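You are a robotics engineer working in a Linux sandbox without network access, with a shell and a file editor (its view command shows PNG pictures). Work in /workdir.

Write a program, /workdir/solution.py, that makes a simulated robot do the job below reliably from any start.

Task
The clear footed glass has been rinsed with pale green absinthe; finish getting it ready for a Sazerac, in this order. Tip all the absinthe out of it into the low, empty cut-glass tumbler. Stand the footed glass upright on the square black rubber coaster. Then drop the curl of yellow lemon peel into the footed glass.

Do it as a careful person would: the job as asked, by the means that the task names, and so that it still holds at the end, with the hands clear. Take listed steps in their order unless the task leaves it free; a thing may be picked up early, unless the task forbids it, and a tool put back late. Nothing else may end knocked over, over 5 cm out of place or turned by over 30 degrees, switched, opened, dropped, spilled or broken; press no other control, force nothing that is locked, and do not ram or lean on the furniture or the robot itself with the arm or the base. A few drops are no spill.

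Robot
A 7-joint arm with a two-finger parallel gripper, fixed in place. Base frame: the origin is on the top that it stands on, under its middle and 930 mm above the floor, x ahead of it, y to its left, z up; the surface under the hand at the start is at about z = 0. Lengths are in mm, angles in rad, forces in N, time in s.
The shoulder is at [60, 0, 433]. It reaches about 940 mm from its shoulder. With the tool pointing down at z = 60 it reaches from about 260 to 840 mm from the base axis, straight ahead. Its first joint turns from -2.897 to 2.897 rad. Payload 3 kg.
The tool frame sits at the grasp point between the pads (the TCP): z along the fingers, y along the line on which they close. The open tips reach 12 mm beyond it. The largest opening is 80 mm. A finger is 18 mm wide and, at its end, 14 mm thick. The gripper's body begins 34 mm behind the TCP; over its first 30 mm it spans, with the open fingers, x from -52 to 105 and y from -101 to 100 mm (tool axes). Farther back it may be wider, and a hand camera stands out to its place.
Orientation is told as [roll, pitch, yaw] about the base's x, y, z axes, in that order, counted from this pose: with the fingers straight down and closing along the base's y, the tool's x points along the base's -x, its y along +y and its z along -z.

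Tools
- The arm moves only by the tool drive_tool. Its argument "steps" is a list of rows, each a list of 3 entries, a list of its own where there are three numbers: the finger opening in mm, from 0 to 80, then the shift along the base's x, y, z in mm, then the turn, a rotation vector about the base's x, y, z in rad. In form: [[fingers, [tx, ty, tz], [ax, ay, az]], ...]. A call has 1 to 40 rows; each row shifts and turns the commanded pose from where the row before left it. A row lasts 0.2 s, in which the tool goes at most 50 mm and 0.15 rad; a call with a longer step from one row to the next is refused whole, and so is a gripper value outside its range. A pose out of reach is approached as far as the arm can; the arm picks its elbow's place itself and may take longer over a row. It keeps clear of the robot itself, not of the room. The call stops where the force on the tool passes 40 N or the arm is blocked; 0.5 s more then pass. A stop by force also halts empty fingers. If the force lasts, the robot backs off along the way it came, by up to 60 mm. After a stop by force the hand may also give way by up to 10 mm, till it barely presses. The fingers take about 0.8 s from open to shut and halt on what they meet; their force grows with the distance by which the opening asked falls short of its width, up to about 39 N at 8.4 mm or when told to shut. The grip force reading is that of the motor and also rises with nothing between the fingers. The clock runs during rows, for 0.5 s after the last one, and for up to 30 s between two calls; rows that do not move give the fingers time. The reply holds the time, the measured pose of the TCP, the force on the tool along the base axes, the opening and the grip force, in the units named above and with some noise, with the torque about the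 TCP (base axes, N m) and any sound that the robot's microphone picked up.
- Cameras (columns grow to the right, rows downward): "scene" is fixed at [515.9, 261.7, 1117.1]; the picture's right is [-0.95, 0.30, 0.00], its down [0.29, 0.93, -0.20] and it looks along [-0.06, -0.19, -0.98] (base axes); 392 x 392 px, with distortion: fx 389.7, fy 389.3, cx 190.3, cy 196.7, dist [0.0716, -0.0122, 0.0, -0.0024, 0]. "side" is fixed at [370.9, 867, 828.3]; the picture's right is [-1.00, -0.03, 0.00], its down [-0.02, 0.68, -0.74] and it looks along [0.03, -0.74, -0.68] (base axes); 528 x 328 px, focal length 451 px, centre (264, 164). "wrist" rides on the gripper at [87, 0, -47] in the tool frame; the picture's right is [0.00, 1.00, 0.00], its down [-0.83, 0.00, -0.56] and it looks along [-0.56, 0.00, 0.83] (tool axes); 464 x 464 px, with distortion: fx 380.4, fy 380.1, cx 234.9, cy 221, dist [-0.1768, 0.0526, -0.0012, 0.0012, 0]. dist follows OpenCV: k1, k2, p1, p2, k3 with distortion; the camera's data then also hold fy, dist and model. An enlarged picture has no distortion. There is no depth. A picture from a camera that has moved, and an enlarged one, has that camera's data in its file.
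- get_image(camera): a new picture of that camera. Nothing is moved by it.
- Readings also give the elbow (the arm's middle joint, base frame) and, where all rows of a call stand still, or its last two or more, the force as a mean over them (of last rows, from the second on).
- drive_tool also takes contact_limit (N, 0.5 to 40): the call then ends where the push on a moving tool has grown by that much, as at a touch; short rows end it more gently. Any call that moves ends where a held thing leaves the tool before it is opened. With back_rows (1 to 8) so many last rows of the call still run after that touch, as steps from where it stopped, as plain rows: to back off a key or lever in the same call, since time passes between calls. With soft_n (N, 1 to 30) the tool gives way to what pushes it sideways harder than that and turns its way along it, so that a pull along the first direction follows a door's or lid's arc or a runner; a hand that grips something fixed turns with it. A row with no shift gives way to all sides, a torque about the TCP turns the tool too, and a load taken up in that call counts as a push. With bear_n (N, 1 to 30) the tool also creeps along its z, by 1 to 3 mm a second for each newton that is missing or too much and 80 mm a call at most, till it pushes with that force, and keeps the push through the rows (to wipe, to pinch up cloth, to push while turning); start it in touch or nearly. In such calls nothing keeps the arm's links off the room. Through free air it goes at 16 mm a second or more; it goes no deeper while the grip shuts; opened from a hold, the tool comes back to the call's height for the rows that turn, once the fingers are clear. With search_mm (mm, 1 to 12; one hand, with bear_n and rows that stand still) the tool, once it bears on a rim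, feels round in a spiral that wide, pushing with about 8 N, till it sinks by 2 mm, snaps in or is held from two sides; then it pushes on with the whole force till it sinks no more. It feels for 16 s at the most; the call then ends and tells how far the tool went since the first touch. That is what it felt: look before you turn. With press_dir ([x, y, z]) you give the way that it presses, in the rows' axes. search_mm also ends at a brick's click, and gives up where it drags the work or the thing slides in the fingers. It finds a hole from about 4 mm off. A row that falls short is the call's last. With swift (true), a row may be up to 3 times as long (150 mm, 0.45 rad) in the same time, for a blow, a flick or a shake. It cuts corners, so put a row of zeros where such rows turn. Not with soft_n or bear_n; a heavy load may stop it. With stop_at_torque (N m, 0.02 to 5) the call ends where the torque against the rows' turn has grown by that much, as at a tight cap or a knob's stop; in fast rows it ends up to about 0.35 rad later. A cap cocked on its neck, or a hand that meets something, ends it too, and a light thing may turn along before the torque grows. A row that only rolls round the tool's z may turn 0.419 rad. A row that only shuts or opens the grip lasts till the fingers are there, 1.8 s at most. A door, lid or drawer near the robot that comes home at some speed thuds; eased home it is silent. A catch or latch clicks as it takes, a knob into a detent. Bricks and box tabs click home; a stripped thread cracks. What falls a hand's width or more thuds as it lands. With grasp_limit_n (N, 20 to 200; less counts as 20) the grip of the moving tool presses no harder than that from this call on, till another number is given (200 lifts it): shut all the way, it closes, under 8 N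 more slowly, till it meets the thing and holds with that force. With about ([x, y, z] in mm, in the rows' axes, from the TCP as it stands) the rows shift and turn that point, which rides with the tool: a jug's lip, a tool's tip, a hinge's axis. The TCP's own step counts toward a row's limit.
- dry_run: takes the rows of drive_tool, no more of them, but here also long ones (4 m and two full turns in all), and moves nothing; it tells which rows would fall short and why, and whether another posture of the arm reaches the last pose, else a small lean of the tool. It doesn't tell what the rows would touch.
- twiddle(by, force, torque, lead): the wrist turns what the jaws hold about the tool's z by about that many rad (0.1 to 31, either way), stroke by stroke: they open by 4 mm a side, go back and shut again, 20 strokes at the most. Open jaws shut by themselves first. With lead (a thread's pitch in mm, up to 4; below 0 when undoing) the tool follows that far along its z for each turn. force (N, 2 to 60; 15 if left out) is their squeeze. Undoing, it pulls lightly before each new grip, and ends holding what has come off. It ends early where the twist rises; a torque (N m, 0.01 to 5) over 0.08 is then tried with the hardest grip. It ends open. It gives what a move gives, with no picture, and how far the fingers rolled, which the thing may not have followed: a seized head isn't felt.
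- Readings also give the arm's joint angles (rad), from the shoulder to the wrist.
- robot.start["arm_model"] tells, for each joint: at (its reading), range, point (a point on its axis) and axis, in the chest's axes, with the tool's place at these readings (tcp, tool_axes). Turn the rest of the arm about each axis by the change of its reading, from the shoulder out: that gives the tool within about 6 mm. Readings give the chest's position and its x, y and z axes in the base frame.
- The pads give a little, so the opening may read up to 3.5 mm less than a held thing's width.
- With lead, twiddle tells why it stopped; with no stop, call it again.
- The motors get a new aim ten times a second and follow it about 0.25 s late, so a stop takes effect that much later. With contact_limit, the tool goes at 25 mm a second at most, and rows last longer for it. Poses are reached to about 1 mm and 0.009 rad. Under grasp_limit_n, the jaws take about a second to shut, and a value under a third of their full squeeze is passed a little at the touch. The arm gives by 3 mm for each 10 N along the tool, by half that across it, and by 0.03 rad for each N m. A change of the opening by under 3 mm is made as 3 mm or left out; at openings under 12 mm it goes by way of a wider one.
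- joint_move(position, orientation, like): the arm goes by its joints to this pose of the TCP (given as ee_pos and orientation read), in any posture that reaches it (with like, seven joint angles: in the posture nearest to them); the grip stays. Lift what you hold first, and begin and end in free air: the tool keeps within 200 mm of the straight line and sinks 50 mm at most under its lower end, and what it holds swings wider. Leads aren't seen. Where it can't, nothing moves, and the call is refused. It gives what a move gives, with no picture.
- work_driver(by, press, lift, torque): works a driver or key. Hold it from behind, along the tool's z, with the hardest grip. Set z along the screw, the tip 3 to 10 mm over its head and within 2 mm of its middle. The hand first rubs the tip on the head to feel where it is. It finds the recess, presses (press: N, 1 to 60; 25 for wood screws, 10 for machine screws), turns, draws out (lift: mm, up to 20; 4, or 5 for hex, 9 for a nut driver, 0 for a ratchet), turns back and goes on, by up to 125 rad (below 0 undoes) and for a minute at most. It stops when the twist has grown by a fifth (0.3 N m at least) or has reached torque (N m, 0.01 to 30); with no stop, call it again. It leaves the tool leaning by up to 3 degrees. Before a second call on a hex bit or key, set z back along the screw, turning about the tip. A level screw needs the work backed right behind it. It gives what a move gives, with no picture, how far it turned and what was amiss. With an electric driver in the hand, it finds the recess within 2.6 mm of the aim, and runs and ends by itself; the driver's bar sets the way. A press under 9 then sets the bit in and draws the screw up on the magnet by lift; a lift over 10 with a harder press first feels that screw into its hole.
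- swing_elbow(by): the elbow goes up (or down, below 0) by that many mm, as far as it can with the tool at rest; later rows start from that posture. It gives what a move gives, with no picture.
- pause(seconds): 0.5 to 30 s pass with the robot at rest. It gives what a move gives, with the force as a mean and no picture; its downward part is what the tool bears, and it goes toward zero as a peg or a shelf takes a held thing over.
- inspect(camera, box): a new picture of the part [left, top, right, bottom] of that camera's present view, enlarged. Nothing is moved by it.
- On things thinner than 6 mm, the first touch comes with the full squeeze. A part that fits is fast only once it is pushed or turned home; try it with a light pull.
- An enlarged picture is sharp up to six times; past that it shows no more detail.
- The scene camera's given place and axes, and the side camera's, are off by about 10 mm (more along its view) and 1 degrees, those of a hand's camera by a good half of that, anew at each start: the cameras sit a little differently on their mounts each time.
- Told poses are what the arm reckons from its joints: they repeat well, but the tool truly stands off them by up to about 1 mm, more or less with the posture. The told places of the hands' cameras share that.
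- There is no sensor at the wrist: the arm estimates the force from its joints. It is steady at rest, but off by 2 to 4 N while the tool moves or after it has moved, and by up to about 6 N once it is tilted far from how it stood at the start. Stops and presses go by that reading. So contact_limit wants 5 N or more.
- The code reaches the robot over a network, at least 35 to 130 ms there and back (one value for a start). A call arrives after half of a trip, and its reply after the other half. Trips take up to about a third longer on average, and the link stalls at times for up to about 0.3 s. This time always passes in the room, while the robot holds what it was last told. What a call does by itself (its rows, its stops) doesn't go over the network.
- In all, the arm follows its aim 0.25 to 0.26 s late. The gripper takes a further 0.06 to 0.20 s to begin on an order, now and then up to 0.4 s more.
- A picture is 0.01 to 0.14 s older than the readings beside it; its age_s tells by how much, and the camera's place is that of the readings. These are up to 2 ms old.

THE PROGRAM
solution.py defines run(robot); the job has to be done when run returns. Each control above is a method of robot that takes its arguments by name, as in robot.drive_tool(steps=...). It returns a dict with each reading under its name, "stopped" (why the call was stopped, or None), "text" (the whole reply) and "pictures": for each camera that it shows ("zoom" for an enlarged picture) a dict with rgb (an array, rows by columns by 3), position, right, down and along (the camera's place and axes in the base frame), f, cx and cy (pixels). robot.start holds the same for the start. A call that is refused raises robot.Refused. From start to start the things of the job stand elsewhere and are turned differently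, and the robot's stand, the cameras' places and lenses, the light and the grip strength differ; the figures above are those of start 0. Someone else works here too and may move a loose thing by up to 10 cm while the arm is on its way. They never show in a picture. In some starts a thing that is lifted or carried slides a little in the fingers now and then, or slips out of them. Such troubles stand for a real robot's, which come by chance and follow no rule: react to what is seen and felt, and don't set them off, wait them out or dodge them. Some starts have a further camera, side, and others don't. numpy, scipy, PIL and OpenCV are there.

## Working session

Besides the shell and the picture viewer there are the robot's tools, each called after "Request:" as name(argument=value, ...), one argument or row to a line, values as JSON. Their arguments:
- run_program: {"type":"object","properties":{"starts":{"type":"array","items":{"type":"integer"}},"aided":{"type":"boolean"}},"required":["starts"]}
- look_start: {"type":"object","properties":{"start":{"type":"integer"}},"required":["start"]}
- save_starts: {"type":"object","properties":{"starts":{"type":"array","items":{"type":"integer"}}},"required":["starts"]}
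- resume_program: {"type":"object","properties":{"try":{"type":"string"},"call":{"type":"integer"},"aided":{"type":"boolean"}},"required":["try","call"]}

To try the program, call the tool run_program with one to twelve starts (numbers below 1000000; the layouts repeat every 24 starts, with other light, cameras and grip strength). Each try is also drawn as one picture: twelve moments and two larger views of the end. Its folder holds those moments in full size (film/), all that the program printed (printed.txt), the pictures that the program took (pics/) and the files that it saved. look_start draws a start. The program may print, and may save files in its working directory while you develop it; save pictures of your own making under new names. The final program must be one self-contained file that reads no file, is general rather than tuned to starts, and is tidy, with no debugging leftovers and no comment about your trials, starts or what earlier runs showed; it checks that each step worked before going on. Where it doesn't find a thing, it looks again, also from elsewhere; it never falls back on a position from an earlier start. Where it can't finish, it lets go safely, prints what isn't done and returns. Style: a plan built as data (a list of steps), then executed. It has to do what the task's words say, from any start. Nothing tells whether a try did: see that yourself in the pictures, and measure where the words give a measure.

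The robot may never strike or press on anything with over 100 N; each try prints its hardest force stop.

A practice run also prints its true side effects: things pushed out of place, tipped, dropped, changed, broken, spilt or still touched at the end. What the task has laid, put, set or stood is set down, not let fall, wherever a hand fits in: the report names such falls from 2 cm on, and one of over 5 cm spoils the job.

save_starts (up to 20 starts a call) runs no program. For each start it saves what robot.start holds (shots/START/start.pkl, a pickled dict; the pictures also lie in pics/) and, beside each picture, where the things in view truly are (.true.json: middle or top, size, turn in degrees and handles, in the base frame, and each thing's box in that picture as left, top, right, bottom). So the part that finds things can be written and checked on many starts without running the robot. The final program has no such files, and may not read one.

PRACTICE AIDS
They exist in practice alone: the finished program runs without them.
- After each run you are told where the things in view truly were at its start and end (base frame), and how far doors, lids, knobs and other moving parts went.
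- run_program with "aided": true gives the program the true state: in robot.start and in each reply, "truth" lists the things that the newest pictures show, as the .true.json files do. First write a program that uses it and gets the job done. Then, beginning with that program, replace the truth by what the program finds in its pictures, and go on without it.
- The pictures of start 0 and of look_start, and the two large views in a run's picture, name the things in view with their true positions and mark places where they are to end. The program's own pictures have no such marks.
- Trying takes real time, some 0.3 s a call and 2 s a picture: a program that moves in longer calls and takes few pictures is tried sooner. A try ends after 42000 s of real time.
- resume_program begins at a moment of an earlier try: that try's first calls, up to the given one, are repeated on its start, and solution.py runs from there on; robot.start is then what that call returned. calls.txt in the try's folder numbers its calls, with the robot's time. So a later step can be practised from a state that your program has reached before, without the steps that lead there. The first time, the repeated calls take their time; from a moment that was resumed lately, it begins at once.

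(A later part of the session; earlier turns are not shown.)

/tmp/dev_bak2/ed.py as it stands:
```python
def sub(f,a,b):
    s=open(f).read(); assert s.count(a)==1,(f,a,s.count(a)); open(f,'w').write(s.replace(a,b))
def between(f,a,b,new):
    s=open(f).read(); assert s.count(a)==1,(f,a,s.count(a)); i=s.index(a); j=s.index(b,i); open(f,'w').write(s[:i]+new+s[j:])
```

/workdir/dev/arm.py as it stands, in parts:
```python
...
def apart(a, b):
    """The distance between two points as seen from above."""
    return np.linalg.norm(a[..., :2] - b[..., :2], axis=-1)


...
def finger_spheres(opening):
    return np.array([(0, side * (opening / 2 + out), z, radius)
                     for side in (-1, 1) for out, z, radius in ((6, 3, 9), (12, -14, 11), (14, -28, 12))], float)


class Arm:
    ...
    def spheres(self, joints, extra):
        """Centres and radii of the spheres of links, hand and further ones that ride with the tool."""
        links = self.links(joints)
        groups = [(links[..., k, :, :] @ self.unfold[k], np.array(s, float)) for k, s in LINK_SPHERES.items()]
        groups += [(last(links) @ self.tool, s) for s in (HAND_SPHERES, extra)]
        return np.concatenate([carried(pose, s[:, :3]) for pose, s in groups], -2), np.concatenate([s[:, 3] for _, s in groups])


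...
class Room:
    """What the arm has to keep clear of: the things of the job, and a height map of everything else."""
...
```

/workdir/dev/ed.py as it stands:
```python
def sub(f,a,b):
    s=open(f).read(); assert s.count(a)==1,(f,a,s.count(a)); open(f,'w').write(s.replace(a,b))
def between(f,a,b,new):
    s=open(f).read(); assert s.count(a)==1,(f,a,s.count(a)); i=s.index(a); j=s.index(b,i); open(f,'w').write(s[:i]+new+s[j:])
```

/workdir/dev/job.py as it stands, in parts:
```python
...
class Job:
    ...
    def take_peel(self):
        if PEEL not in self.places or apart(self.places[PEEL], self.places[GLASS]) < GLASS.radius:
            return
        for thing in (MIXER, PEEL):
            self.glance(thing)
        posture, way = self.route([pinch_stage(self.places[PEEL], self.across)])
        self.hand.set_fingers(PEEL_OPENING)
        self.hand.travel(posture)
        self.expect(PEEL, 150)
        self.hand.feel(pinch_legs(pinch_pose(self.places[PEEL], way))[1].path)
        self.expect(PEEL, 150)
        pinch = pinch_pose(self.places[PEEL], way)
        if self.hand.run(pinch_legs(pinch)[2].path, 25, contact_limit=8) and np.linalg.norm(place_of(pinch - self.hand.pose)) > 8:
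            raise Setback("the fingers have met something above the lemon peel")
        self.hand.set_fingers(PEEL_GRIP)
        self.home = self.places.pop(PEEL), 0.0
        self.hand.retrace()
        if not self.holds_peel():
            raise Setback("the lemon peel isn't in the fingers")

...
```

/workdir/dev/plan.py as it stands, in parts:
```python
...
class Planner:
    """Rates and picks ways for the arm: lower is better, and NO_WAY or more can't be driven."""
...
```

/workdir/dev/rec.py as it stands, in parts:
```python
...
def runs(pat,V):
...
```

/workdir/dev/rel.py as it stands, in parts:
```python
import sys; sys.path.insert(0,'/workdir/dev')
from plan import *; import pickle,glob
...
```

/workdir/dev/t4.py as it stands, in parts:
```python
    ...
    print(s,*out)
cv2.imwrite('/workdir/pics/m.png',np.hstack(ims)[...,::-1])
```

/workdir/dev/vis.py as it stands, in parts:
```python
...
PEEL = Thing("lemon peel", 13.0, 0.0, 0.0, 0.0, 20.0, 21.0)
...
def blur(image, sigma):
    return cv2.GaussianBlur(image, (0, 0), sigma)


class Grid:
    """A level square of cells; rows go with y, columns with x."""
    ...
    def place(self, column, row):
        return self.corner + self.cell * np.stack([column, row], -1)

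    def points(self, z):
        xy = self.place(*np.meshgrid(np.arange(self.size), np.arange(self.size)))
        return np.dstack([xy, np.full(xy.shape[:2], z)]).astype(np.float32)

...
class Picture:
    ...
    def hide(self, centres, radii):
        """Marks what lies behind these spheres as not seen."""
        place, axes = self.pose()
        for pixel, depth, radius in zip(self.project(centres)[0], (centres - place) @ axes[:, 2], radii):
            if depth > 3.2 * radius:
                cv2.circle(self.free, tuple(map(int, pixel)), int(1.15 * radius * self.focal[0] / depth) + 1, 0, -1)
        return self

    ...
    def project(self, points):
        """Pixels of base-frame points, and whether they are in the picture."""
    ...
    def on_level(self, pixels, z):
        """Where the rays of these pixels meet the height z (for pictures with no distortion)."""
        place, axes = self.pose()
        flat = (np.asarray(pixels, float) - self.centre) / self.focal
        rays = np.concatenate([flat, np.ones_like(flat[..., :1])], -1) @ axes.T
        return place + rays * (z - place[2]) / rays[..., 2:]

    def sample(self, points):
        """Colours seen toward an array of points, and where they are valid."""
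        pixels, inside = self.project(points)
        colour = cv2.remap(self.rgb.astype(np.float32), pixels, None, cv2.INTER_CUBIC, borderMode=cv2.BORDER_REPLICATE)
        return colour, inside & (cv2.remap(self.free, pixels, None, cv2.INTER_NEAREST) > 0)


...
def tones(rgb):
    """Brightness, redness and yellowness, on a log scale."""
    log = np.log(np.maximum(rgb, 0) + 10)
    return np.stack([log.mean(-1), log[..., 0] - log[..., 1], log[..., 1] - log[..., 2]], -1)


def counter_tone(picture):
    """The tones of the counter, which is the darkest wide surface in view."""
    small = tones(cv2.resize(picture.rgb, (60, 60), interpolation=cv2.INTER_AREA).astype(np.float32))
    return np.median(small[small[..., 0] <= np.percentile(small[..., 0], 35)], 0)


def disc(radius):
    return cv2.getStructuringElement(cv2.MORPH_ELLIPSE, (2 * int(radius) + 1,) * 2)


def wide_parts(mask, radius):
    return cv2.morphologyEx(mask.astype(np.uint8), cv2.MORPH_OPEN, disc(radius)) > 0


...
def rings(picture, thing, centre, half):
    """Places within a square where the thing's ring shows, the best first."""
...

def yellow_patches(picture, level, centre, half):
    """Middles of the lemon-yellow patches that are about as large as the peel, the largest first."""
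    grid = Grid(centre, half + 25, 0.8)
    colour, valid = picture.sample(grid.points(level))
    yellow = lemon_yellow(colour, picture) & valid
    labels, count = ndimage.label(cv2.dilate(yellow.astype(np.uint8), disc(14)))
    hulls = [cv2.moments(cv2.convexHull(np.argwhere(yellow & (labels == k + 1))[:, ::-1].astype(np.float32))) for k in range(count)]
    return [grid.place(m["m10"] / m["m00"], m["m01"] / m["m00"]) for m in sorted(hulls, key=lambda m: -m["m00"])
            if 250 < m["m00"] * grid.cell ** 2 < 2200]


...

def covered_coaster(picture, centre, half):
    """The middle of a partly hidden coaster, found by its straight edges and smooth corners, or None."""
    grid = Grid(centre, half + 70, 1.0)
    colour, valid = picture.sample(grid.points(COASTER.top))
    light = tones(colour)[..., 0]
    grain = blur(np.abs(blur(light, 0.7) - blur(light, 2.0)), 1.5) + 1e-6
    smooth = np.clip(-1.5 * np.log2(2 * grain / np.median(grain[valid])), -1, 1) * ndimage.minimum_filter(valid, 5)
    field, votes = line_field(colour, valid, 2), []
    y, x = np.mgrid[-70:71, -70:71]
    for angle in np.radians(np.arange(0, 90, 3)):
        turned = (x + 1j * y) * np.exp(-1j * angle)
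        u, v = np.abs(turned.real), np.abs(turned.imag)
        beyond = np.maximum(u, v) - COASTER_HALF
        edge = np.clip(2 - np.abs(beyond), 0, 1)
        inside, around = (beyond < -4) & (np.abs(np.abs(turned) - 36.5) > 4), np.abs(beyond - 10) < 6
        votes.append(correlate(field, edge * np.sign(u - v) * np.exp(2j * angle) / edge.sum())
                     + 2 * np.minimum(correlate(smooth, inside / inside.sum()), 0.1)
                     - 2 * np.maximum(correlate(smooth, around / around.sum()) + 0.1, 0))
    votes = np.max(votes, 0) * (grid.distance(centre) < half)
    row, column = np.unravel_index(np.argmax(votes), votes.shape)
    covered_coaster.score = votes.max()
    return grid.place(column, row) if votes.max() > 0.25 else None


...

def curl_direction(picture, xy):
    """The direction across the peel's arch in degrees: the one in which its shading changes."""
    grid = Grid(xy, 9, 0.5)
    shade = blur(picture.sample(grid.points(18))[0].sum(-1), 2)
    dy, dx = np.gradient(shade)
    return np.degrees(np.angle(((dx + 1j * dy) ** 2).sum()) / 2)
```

```bash
cd /workdir; for s in 35 38 43 40; do echo == $s; sed -n '/^FAULT slip/,$p' runs/016_start$s/log.txt | grep -v -E "^[0-9]+ joint_move.*\]  $" | cut -c1-190 | head -42; done
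cat > dev/t7.py <<'E'
import sys; sys.path.insert(0,'/workdir/dev')
import body as V; from body import *; from rec import runs
ims=[]
for s,D in runs(sys.argv[1],V):
    n={'wrist':0,'scene':0}
    for c in D['calls']:
        if c['pic'] is None or c['name']!='inspect' or 'P' not in c['T']: continue
        P=np.array(c['T']['P']['centre']); P0=np.array([t for t in D['calls'][0]['truth'] if t['name']=='lemon peel'][0]['centre'])
        if P[2]>20 or apart(P,P0)<10 or not c['pic'].project(P)[1]: continue
        n[c['cam']]+=1
        if n[c['cam']]>(7 if c['cam']=='wrist' else 2): continue
        im=c['pic'].sample(Grid(P,33,0.4).points(10))[0].clip(0,255).astype(np.uint8); cv2.putText(im,f"{s} {c['i']} {c['cam']}",(2,12),0,.45,(0,255,255)); ims.append(im)
while len(ims)%9: ims.append(ims[0]*0)
cv2.imwrite('/workdir/pics/m.png',np.vstack([np.hstack(ims[i:i+9]) for i in range(0,len(ims),9)])[...,::-1])
E
python3 dev/t7.py '016_*'
```

```text
== 35
FAULT slip
142 drive_tool drop_peel 231.8 [307.0, 38.0, 108.0] 50.0 0.1 [-2.2, -1.3, 0.4]   P=[305, 21, 9, 0]
143 drive_tool drop_peel 233.1 [307.0, 38.0, 108.0] 11.9 0.0 [-2.2, -1.1, 0.3]   P=[306, 26, 8, 0]
SEEN footed glass [ 345.99 -148.37]
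148 drive_tool drop_peel 242.8 [346.0, -148.0, 139.0] 11.9 0.0 [1.4, -0.5, -1.3]  
HELD 0.0
Setback in the step 'drop the lemon peel into the footed glass': the lemon peel has slipped out of the fingers.
HELD 0.0
151 drive_tool recover 246.5 [345.0, -149.0, 239.0] 11.9 0.1 [-0.7, 0.6, -1.1]  
SEEN lemon peel [304.33  19.68]
SEEN mixing glass [538.86  -0.95]
ROUTE 0 (array([-1.16,  0.68,  1.1 ,  2.54, -0.77,  1.04,  0.56]), array([366.14,  30.  ]), np.float64(1.7189718780816923))
159 drive_tool take_peel 253.4 [383.0, 30.0, 356.0] 51.8 0.1 [-0.4, -0.8, 0.5]  
Setback in the step 'drop the lemon peel into the footed glass': the lemon peel isn't where it was.
SEEN lemon peel [306.81  22.1 ]
SEEN mixing glass [538.99   0.8 ]
ROUTE 0 (array([-1.09,  0.67,  1.09,  2.54, -0.79,  1.06,  0.49]), array([14.37, 30.  ]), np.float64(1.6578112178714473))
229 drive_tool take_peel 297.8 [377.0, -121.0, 362.0] 51.8 0.0 [-0.4, -1.0, 0.8]  
Setback in the step 'drop the lemon peel into the footed glass': the lemon peel isn't where it was.
SEEN lemon peel [307.18  21.85]
SEEN mixing glass [539.08   0.65]
ROUTE 0 (array([-1.15,  0.69,  1.1 ,  2.54, -0.77,  1.05,  0.56]), array([ 6.38, 30.  ]), np.float64(1.645497107284216))
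299 drive_tool take_peel 339.7 [377.0, -122.0, 361.0] 51.8 0.0 [0.4, -1.2, 0.2]  
Setback in the step 'drop the lemon peel into the footed glass': the lemon peel isn't where it was.
SEEN lemon peel [307.1   22.24]
SEEN mixing glass [539.01   0.88]
ROUTE 0 (array([-1.14,  0.68,  1.1 ,  2.54, -0.77,  1.05,  0.55]), array([ 7.97, 30.  ]), np.float64(1.6368125508025626))
369 drive_tool take_peel 382.1 [377.0, -121.0, 362.0] 51.8 0.1 [-0.2, -0.7, -0.8]  
Setback in the step 'drop the lemon peel into the footed glass': the lemon peel isn't where it was.
SEEN lemon peel [307.32  22.21]
SEEN mixing glass [539.13   0.64]
ROUTE 0 (array([-1.1 ,  0.67,  1.1 ,  2.54, -0.78,  1.06,  0.51]), array([12.82, 30.  ]), np.float64(1.6582419060911684))
439 drive_tool take_peel 425.5 [377.0, -121.0, 362.0] 51.8 0.0 [1.4, 1.1, -1.9]  
Setback in the step 'drop the lemon peel into the footed glass': the lemon peel isn't where it was.
Not done: drop the lemon peel into the footed glass
cpu 67.731103216 {'mixing glass': array([539.42,   1.05]), 'tumbler': array([ 655.56, -349.9 ]), 'coaster': array([ 340.45, -145.62]), 'footed glass': array([ 345.99, -148.37]), 'lemon peel'
== 38
FAULT slip
126 drive_tool drop_peel 199.0 [252.0, 256.0, 128.0] 50.2 0.2 [1.3, -0.1, -1.9]   P=[262, 253, 9, 0]
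127 drive_tool drop_peel 201.1 [252.0, 256.0, 127.0] 11.6 0.0 [1.3, 0.0, -1.9]  
SEEN footed glass [385.67 385.22]
133 drive_tool drop_peel 214.1 [386.0, 385.0, 138.0] 11.6 0.0 [1.1, -0.2, -0.7]  
HELD 0.02
Setback in the step 'drop the lemon peel into the footed glass': the lemon peel has slipped out of the fingers.
HELD 0.015944444444444445
136 drive_tool recover 217.9 [386.0, 385.0, 238.0] 11.6 0.1 [0.2, 0.9, -1.2]  
Setback in the step 'drop the lemon peel into the footed glass': the lemon peel can't be found.
Setback in the step 'drop the lemon peel into the footed glass': the lemon peel can't be found.
SEEN lemon peel [253.93 258.32]
SEEN mixing glass [387.56 489.05]
ROUTE 0 (array([-0.38,  0.57,  1.15,  2.6 , -0.85,  0.79,  0.58]), array([54.52, 15.  ]), np.float64(1.0944341843511807))
415 drive_tool take_peel 454.7 [190.0, 314.0, 362.0] 51.8 0.0 [0.3, 0.5, -0.7]  
Setback in the step 'drop the lemon peel into the footed glass': the lemon peel isn't where it was.
SEEN lemon peel [266.51 249.11]
SEEN mixing glass [387.61 488.99]
ROUTE 0 (array([ 2.16,  0.56, -1.15,  2.6 ,  0.86,  0.79, -0.52]), array([43.96, 15.  ]), np.float64(1.0440845584990368))
485 drive_tool take_peel 503.5 [330.0, 206.0, 362.0] 51.8 0.0 [1.5, 1.1, 1.7]  
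Setback in the step 'drop the lemon peel into the footed glass': the lemon peel isn't where it was.
Not done: drop the lemon peel into the footed glass
cpu 71.488523902 {'mixing glass': array([387.18, 489.15]), 'tumbler': array([604.39,  31.51]), 'coaster': array([384.71, 384.7 ]), 'footed glass': array([385.67, 385.22]), 'lemon peel': arra
== 43
FAULT slip
118 drive_tool drop_peel 184.0 [269.0, 182.0, 128.0] 49.6 0.1 [-1.3, 0.8, -0.6]   P=[278, 158, 13, 0]
119 drive_tool drop_peel 186.4 [269.0, 182.0, 128.0] 11.6 0.0 [-1.2, 0.7, -0.9]  
SEEN footed glass [275.3  343.56]
126 drive_tool drop_peel 199.3 [275.0, 343.0, 139.0] 11.6 0.0 [-1.9, 1.2, 1.0]  
HELD 0.0
Setback in the step 'drop the lemon peel into the footed glass': the lemon peel has slipped out of the fingers.
HELD 0.0
129 drive_tool recover 202.4 [275.0, 342.0, 238.0] 11.6 0.0 [0.8, 1.8, -0.8]  
SEEN lemon peel [280.69 154.52]
SEEN mixing glass [386.75 473.17]
SEEN lemon peel [279.46 164.4 ]
ROUTE 0 (array([-0.22,  0.31,  0.23,  2.7 , -2.39, -0.27, -2.54]), array([283.67,  15.  ]), np.float64(2.096769615861345))
159 drive_tool take_peel 217.7 [382.0, 83.0, 358.0] 51.6 0.0 [-1.9, 1.2, -1.1]  
SEEN lemon peel [281.77 165.81]
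Setback in the step 'drop the lemon peel into the footed glass': the lemon peel has been moved.
SEEN mixing glass [386.64 473.22]
ROUTE 0 (array([-0.25,  0.32,  0.33,  2.68, -2.46, -0.25, -2.4 ]), array([282.14,  15.  ]), np.float64(1.9914170404458569))
167 drive_tool take_peel 225.9 [290.0, 116.0, 161.0] 51.6 0.1 [-1.9, 2.8, 0.8]  
SEEN lemon peel [281.29 165.96]
172 drive_tool take_peel 233.7 [284.0, 153.0, 64.0] 51.6 0.1 [-0.1, 1.6, 1.8]  
SEEN lemon peel [280.67 169.83]
174 drive_tool take_peel 236.6 [281.0, 170.0, 17.0] 51.6 0.1 [1.0, -0.1, 0.0]  
175 drive_tool take_peel 242.1 [281.0, 170.0, 17.0] 12.4 0.1 [1.3, 1.3, -0.8]  
176 drive_tool take_peel 246.5 [289.0, 128.0, 162.0] 12.4 0.1 [-2.7, 1.4, -1.7]   P=[276, 160, 13, 0]
HELD 0.0
Setback in the step 'drop the lemon peel into the footed glass': the lemon peel isn't in the fingers.
HELD 0.0
SEEN lemon peel [275.95 158.51]
SEEN mixing glass [386.8  473.13]
SEEN lemon peel [278.43 163.86]
ROUTE 0 (array([-0.33,  0.62,  1.06,  2.52, -0.88,  1.09,  0.28]), array([70.61, 30.  ]), np.float64(1.7466755274619694))
209 drive_tool take_peel 263.6 [382.0, 83.0, 358.0] 52.4 0.0 [0.9, 2.4, -0.2]  
SEEN lemon peel [281.76 165.53]
214 drive_tool take_peel 273.0 [291.0, 190.0, 60.0] 52.4 0.2 [-0.1, 2.6, -1.4]  
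SEEN lemon peel [276.03 158.03]
216 drive_tool take_peel 276.0 [276.0, 157.0, 17.0] 52.4 0.0 [-0.4, 2.9, -0.2]  
217 drive_tool take_peel 278.0 [276.0, 157.0, 16.0] 10.6 0.1 [-0.4, 2.6, -0.1]   P=[274, 158, 14, 0]
218 drive_tool take_peel 282.0 [300.0, 230.0, 148.0] 10.6 0.1 [0.3, 1.0, -1.8]   P=[272, 170, 13, 0]
HELD 0.0
Setback in the step 'drop the lemon peel into the footed glass': the lemon peel isn't in the fingers.
HELD 0.0
== 40
FAULT slip
151 drive_tool drop_peel 243.2 [272.0, -78.0, 128.0] 49.7 0.1 [-0.4, 0.1, -0.7]   P=[305, -80, 11, 0]
152 drive_tool drop_peel 245.2 [272.0, -78.0, 128.0] 11.7 0.0 [-0.5, -0.1, -0.5]  
SEEN footed glass [378.9   70.93]
157 drive_tool drop_peel 254.9 [379.0, 70.0, 139.0] 11.7 0.1 [0.0, 1.1, -1.2]  
HELD 0.0
Setback in the step 'drop the lemon peel into the footed glass': the lemon peel has slipped out of the fingers.
HELD 0.0
160 drive_tool recover 258.6 [378.0, 70.0, 239.0] 11.7 0.2 [0.9, -0.2, 0.4]  
SEEN lemon peel [306.98 -76.72]
SEEN lemon peel [303.78 -79.42]
ROUTE 0 (array([ 0.75,  0.65, -1.08,  2.52,  0.84,  1.08, -0.38]), array([319.52,  30.  ]), np.float64(1.4973811945606486))
168 drive_tool take_peel 264.8 [380.0, 59.0, 356.0] 51.7 0.0 [1.8, 0.7, 0.3]  
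SEEN lemon peel [304.6  -78.76]
173 drive_tool take_peel 274.9 [324.0, -96.0, 60.0] 51.7 0.1 [-0.6, 0.4, 0.6]  
SEEN lemon peel [305.69 -79.05]
175 drive_tool take_peel 277.8 [306.0, -79.0, 18.0] 51.7 0.0 [-0.8, 0.1, 0.4]  
176 drive_tool take_peel 279.8 [306.0, -79.0, 18.0] 11.0 0.2 [-0.9, 0.4, 0.4]   P=[307, -80, 16, 0]
177 drive_tool take_peel 284.2 [363.0, -125.0, 147.0] 11.0 0.1 [-1.4, 1.7, -1.2]   P=[364, -126, 145, 0]
HELD 0.1736111111111111
ROUTE 0 (array([ 0.01,  0.01,  0.21,  2.59, -0.02,  1.07, -0.02]), array([15., 30.]), np.float64(4.92312837209799))
179 joint_move drop_peel 286.2 [390.0, -148.0, 163.0] 11.0 0.5 [-0.4, 0.9, 0.6]   P=[391, -150, 162, 0]
180 joint_move drop_peel 288.1 [480.0, 0.0, 262.0] 11.0 0.8 [-1.0, 0.3, 0.1]   P=[482, 0, 261, 0]
181 joint_move drop_peel 289.6 [379.0, 71.0, 239.0] 11.0 0.2 [0.9, 0.4, 1.8]   P=[381, 71, 237, 0]
SEEN footed glass [379.23  71.19]
183 drive_tool drop_peel 294.5 [379.0, 71.0, 139.0] 11.0 0.1 [2.1, 0.3, 0.4]   P=[381, 71, 137, 0]
HELD 0.18694444444444444
185 drive_tool drop_peel 295.9 [379.0, 71.0, 139.0] 43.9 0.0 [2.1, 0.1, 0.4]   P=[380, 57, 58, 0]
186 drive_tool drop_peel 299.3 [379.0, 71.0, 238.0] 43.9 0.1 [1.9, 1.9, -0.3]  
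SEEN footed glass [378.06  71.43]
GARNISH 0.04562358276643991
SEEN footed glass [378.58  69.13]
UNDER [379.58  67.13] 0.41846937 [378.58  69.13]
cpu 39.766270152000004 {'mixing glass': array([549.86,   5.3 ]), 'tumbler': array([ 467.04, -382.55]), 'coaster': array([379.58,  67.13]), 'footed glass': array([378.58,  69.13]), 'lemon pee
```

View /workdir/pics/m.png

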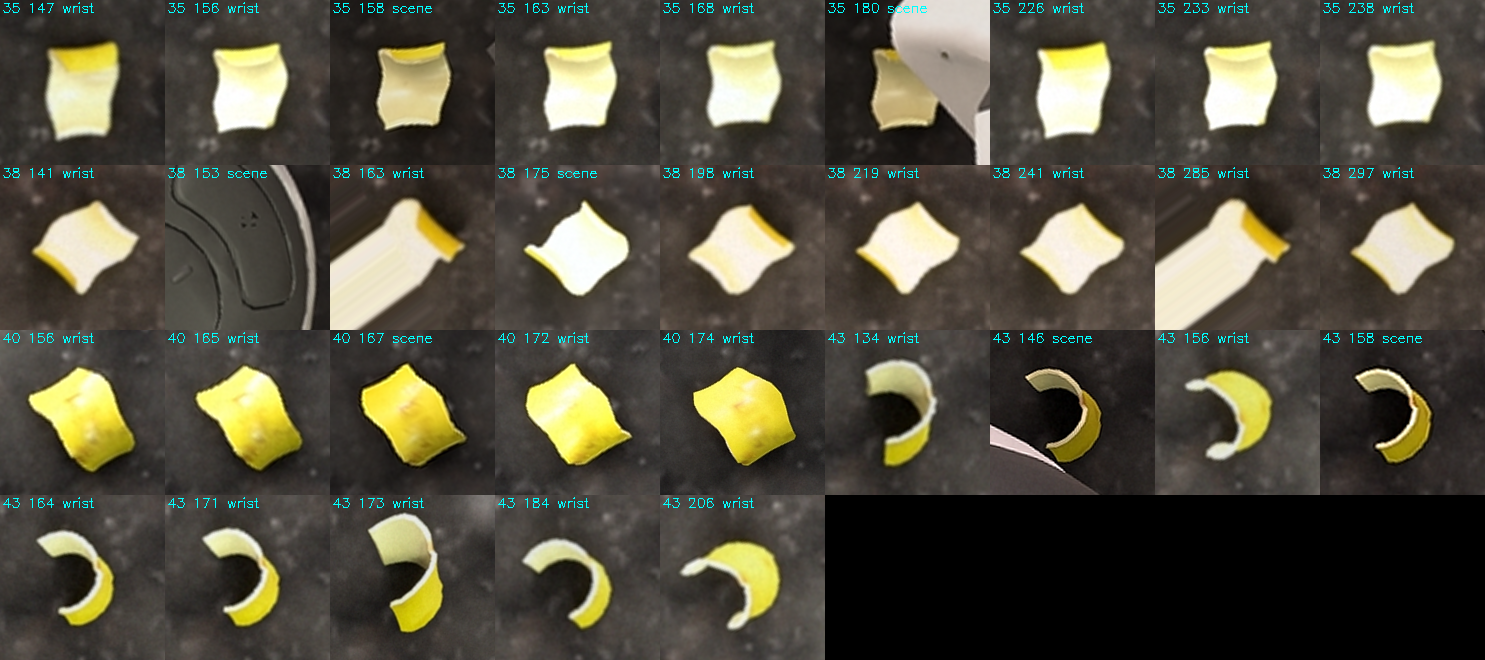

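```bash
cd /workdir; cp dev/vis.py /tmp/vis_old.py; cat > /tmp/e.py <<'E'
import sys; sys.path.insert(0,'/workdir/dev')
from ed import *
V='dev/vis.py'
between(V,'def yellow_patches(','def covered_coaster','''def peel_patches(picture, centre, half):
    """Bright patches of the peel's size with some yellow in them, the yellowest first: middles, and directions across the curl."""
    grid = Grid(centre, half + 25, 0.8)
    colour, valid = picture.sample(grid.points(PEEL.level))
    light, red, yellow = np.moveaxis(tones(blur(colour, 0.7)) - counter_tone(picture), -1, 0)
    tinted = (yellow > 0.2) & (light > 0.7 - 0.5 * yellow) & (red > -0.02 - 0.12 * yellow) & (red < 0.3 * yellow)
    labels = ndimage.label(cv2.morphologyEx(np.uint8(wide_parts(valid & (tinted | (light > 1.1)), 1)), cv2.MORPH_CLOSE, disc(3)))[0]
    found = []
    for number, box in enumerate(ndimage.find_objects(labels), 1):
        patch = labels[box] == number
        hull = cv2.convexHull(np.argwhere(patch)[:, ::-1].astype(np.float32))[:, 0]
        moments, strength = cv2.moments(hull), (yellow[box] * tinted[box])[patch].sum() * grid.cell ** 2
        if 250 < moments["m00"] * grid.cell ** 2 < 1800 and max(patch.shape) * grid.cell < 62 and strength > 15:
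            xy = grid.place(box[1].start + moments["m10"] / moments["m00"], box[0].start + moments["m01"] / moments["m00"])
            on_edge = patch.sum() < 0.85 * moments["m00"]
            chord = max(hull - np.roll(hull, 1, 0), key=np.linalg.norm)
            found.append((strength, xy, np.degrees(np.arctan2(chord[1], chord[0])) if on_edge else shading_direction(picture, xy)))
            peel_patches.info.append((strength, xy, patch.sum() / moments["m00"], moments["m00"] * grid.cell ** 2, found[-1][2]))
    return [(xy, across) for _, xy, across in sorted(found, key=lambda entry: -entry[0])]


peel_patches.info = []


def sightings(picture, thing, centre, half):
    """Places within a square where the picture shows the thing's outline, the likeliest first."""
    return [xy for xy, _ in peel_patches(picture, centre, half)] if thing is PEEL else rings(picture, thing, centre, half)


''')
sub(V,'def curl_direction(picture, xy):\n    """The direction across the peel\'s arch in degrees: the one in which its shading changes."""','def shading_direction(picture, xy):\n    """The direction in which the peel\'s shading changes, in degrees."""')
E
python3 /tmp/e.py
cat > dev/t8.py <<'E'
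import sys; sys.path.insert(0,'/workdir/dev')
import body as V; from body import *; from rec import runs
for s,D in runs(sys.argv[1],V):
    out=[]; fp=[]; pl=Planner(Arm(D['calls'][0]),Room()); k=0; st={}
    for c in D['calls']:
        if c['pic'] is None or c['name']!='inspect' or 'P' not in c['T']: continue
        P=np.array(c['T']['P']['centre']); p=c['pic']; k+=1
        if k>130: break
        p.hide(*pl.arm.spheres(np.array(c['joint angles']),finger_spheres(c['grip_width'])))
        n=p.rgb.shape[0]; corners=p.on_level(np.array([[0,0],[n,n],[0,n],[n,0]]),13)[:,:2]; mid=p.on_level(np.array([n/2,n/2]),13)[:2]
        if p.on_level(np.array([n/2,n/2]),13)[2]>20 or apart(mid,SHOULDER)>1300: continue
        peel_patches.info.clear(); peel_patches(p,mid,min(np.abs(corners-mid).max(),250))
        px,ins=p.project(P[None]+[[0,0,0],[22,22,0],[-22,22,0],[22,-22,0],[-22,-22,0]]); vis=ins.all() and P[2]<20 and p.sample(P[None,None]+np.zeros((2,2,3)))[1].all() and apart(P,mid)<230
        hit=[i for i in peel_patches.info if apart(i[1],P)<20]
        if vis: out.append(f"{c['cam'][0]}{c['i']}:"+('MISS' if not hit else '%.0f/%.0f/%.2f'%(apart(hit[0][1],P),hit[0][0],hit[0][2])+('' if hit[0][2]>.85 else '@%.0f'%(hit[0][4]%180))))
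        fp+=[f"{c['cam'][0]}{c['i']}:{i[1].round()}{i[0]:.0f}" for i in peel_patches.info if apart(i[1],P)>=20 and (P[2]<20 or apart(i[1],P)>45)]
    print(s,*out[:24]); print('    FP',*fp[:12])
E
time python3 dev/t8.py '01[46]_*'
```

```text
11 w42:1/996/0.95 w90:1/992/0.99 w92:1/1085/0.98
    FP s14:[1167. -221.]86 s15:[ 855. -382.]41 w27:[ 956. -446.]17 s56:[ 834. -360.]32
12 s7:1/834/0.97 w42:1/961/0.97 s85:1/788/0.98 w91:1/863/0.97 w93:1/941/0.98
    FP s14:[1000.  694.]54 s15:[934. 388.]20 s15:[900. 386.]18 w83:[487. -10.]81 w102:[451.  33.]54
14 s12:0/543/0.95 w43:1/721/0.97 w92:1/601/0.97 w94:1/729/0.98
    FP s5:[646. 534.]104
16 s4:2/1094/0.98 w37:2/647/0.98 w49:5/1218/0.99 w84:2/970/0.98 s86:2/1107/0.98 w91:3/863/0.98 w93:1/973/0.99
    FP s69:[ 755. -123.]53 s85:[ 754. -123.]54
17 s12:2/1118/0.97 w42:2/1063/0.94 s85:2/934/0.97 w90:2/467/0.99 w92:1/788/0.99
    FP s4:[ 683. -145.]17 s5:[758. -80.]25 s55:[ 673. -134.]16 s68:[ 673. -134.]18 w83:[ 686. -130.]100 w83:[465. -92.]46 w101:[ 470. -102.]38 w110:[ 673. -141.]36 w115:[469. -93.]42
18 s12:1/601/0.94 w43:1/598/0.96
    FP
19 w42:1/944/0.97 w83:3/1044/0.98 s85:3/871/0.98 w90:3/828/0.98 w92:2/743/0.98
    FP w83:[277. 410.]38 w102:[291. 412.]42 w116:[277. 408.]73
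20 w44:2/945/0.97 s89:1/1151/0.99 w95:2/880/0.99 w97:1/966/0.98
    FP w39:[ 708. -104.]19 w108:[723. -99.]49
21 w44:0/944/0.97 s87:3/1067/0.97 w92:1/872/0.97 w94:1/917/0.99
    FP s57:[634. 443.]56 s86:[627. 442.]22 w102:[645. 434.]25
22 s7:2/1118/0.97 w39:1/604/0.98 w50:MISS w83:3/885/1.00 s84:2/1116/0.98 w89:0/889/0.98 w91:2/649/0.94
    FP s57:[673. 420.]27
23 s7:2/777/0.98 w27:1/712/0.95 w84:3/841/0.99 s86:2/1062/0.99 w91:2/727/0.97 w93:1/739/0.87
    FP
24 w44:1/1027/0.97 w50:3/1356/0.99 s88:3/843/0.98 w93:1/1003/0.98 w95:2/988/0.98
    FP s13:[889. 387.]42 s13:[657. 428.]22 s16:[641. 451.]66 w86:[615. 442.]62 w118:[618. 444.]70
35 s12:1/1016/0.98 w44:1/791/0.94 w99:1/825/0.95 w104:2/847/0.97 w135:1/614/0.91 w137:1/726/1.00 w147:1/316/0.97 w156:2/124/0.97 s158:1/274/0.97 w163:1/114/0.95 w168:1/73/0.96 s202:1/321/0.97 w226:1/176/0.96 w233:1/97/0.96 w238:1/67/0.97 s272:1/321/0.97 w296:1/175/0.97
    FP s8:[ 675. -141.]25 w28:[ 961. -488.]35 w28:[ 966. -444.]56 w109:[333.  47.]56 w147:[ 373. -124.]66 s176:[ 674. -142.]18 w190:[394. -94.]146 w212:[ 370. -118.]177 w217:[394. -92.]174 w226:[ 366. -122.]129 w260:[393. -95.]152 w282:[ 371. -117.]168
38 s12:1/327/0.92 w43:1/723/0.97 w49:5/1227/0.99 w112:2/440/0.96 w119:1/316/0.97 w121:1/561/0.98 w141:0/74/0.97 s175:2/28/0.94 w198:0/68/0.96 w219:0/29/0.97 w241:1/22/0.97 s275:2/29/0.95 w297:0/23/0.98
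    FP s5:[894. 373.]54 s5:[654. 439.]24 s9:[635. 453.]42 w132:[628. 445.]50 w132:[399. 754.]25 s146:[894. 373.]55 s146:[654. 439.]24 s150:[637. 455.]39 s168:[894. 373.]54 s168:[655. 439.]24 s172:[636. 453.]30 s246:[894. 373.]51
40 s12:1/785/0.98 w37:1/867/0.97 w49:3/1196/0.98 w54:1/940/1.00 w59:4/1220/0.99 s84:1/902/0.98 w96:2/914/0.97 w101:2/812/0.98 w125:2/927/0.98 s127:1/993/0.99 w137:1/941/0.99 s139:1/1017/0.98 w144:1/985/0.99 w146:1/1117/0.99 w156:3/878/0.97 w165:3/908/0.97 s167:1/1065/0.98 w172:1/714/0.98 w174:1/919/0.98
    FP s4:[ 798. -108.]76 s5:[822. -86.]210 s71:[ 336. -610.]195 w106:[309. 176.]31 s113:[303. 192.]77 w137:[386. 117.]17 w191:[380. 114.]100
43 s12:0/292/0.95 w42:1/625/0.97 w48:3/691/0.97 w95:1/492/0.97 w102:2/562/0.98 w111:1/571/0.98 w113:1/558/0.98 w134:3/291/0.63@77 s146:6/175/0.71@41 w156:2/312/0.62@74 s158:3/377/0.58@73 w164:2/243/0.56@73 w171:2/300/0.59@74 w173:2/530/0.77@75 w184:3/176/0.56@52 w206:1/322/0.65@50 s208:3/284/0.56@50 w213:3/220/0.56@50 w215:3/139/0.47@49 w225:3/286/0.59@88 w232:2/280/0.55@88 w234:3/147/0.53@90
    FP w32:[637. 528.]17 s104:[263. 359.]21 s197:[258. 359.]17
real	0m37.645s
user	0m34.187s
sys	0m2.361s
```

```bash
cd /workdir; sed -i 's/peel_patches.info.append((strength, xy, patch.sum() \/ moments\["m00"\], moments\["m00"\] \* grid.cell \*\* 2, found\[-1\]\[2\]))/peel_patches.info.append((strength, xy, patch.sum() \/ moments["m00"], moments["m00"] * grid.cell ** 2, found[-1][2], np.percentile((yellow[box] * tinted[box])[patch], 97), np.percentile(light[box][patch], 25), colour[max(box[0].start - 8, 0):box[0].stop + 8, max(box[1].start - 8, 0):box[1].stop + 8]))/' dev/vis.py
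cat > dev/t8.py <<'E'
import sys; sys.path.insert(0,'/workdir/dev')
import body as V; from body import *; from rec import runs
T=[];F=[]
for s,D in runs(sys.argv[1],V):
    pl=Planner(Arm(D['calls'][0]),Room()); k=0
    for c in D['calls']:
        if c['pic'] is None or c['name']!='inspect' or 'P' not in c['T']: continue
        P=np.array(c['T']['P']['centre']); p=c['pic']; k+=1
        if k>130: break
        p.hide(*pl.arm.spheres(np.array(c['joint angles']),finger_spheres(c['grip_width'])))
        n=p.rgb.shape[0]; corners=p.on_level(np.array([[0,0],[n,n],[0,n],[n,0]]),13)[:,:2]; mid=p.on_level(np.array([n/2,n/2]),13)[:2]
        if apart(mid,SHOULDER)>1300: continue
        peel_patches.info.clear(); peel_patches(p,mid,min(np.abs(corners-mid).max(),250))
        for i in peel_patches.info:
            if apart(i[1],P)<20 and P[2]<20: T.append((s,c['i'],*i))
            elif (P[2]<20 or apart(i[1],P)>45): F.append((s,c['i'],*i))
def tile(r):
    im=cv2.resize(r[-1].clip(0,255).astype(np.uint8),(110,110)); cv2.putText(im,f"{r[2]:.0f} f{r[4]:.2f} a{r[5]:.0f}",(1,10),0,.33,(0,255,255)); cv2.putText(im,f"y{r[7]:.2f} l{r[8]:.2f}",(1,106),0,.35,(0,255,255)); return im
T.sort(key=lambda r:r[7]); F.sort(key=lambda r:-r[7])
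ims=[tile(r) for r in T[:26]]
while len(ims)%13: ims.append(ims[0]*0)
ims+=[tile(r) for r in F[:65]]
while len(ims)%13: ims.append(ims[0]*0)
print(len(T),len(F))
cv2.imwrite('/workdir/pics/m.png',np.vstack([np.hstack(ims[i:i+13]) for i in range(0,len(ims),13)])[...,::-1])
E
python3 dev/t8.py '01[346]_*'
```

```text
192 84
```

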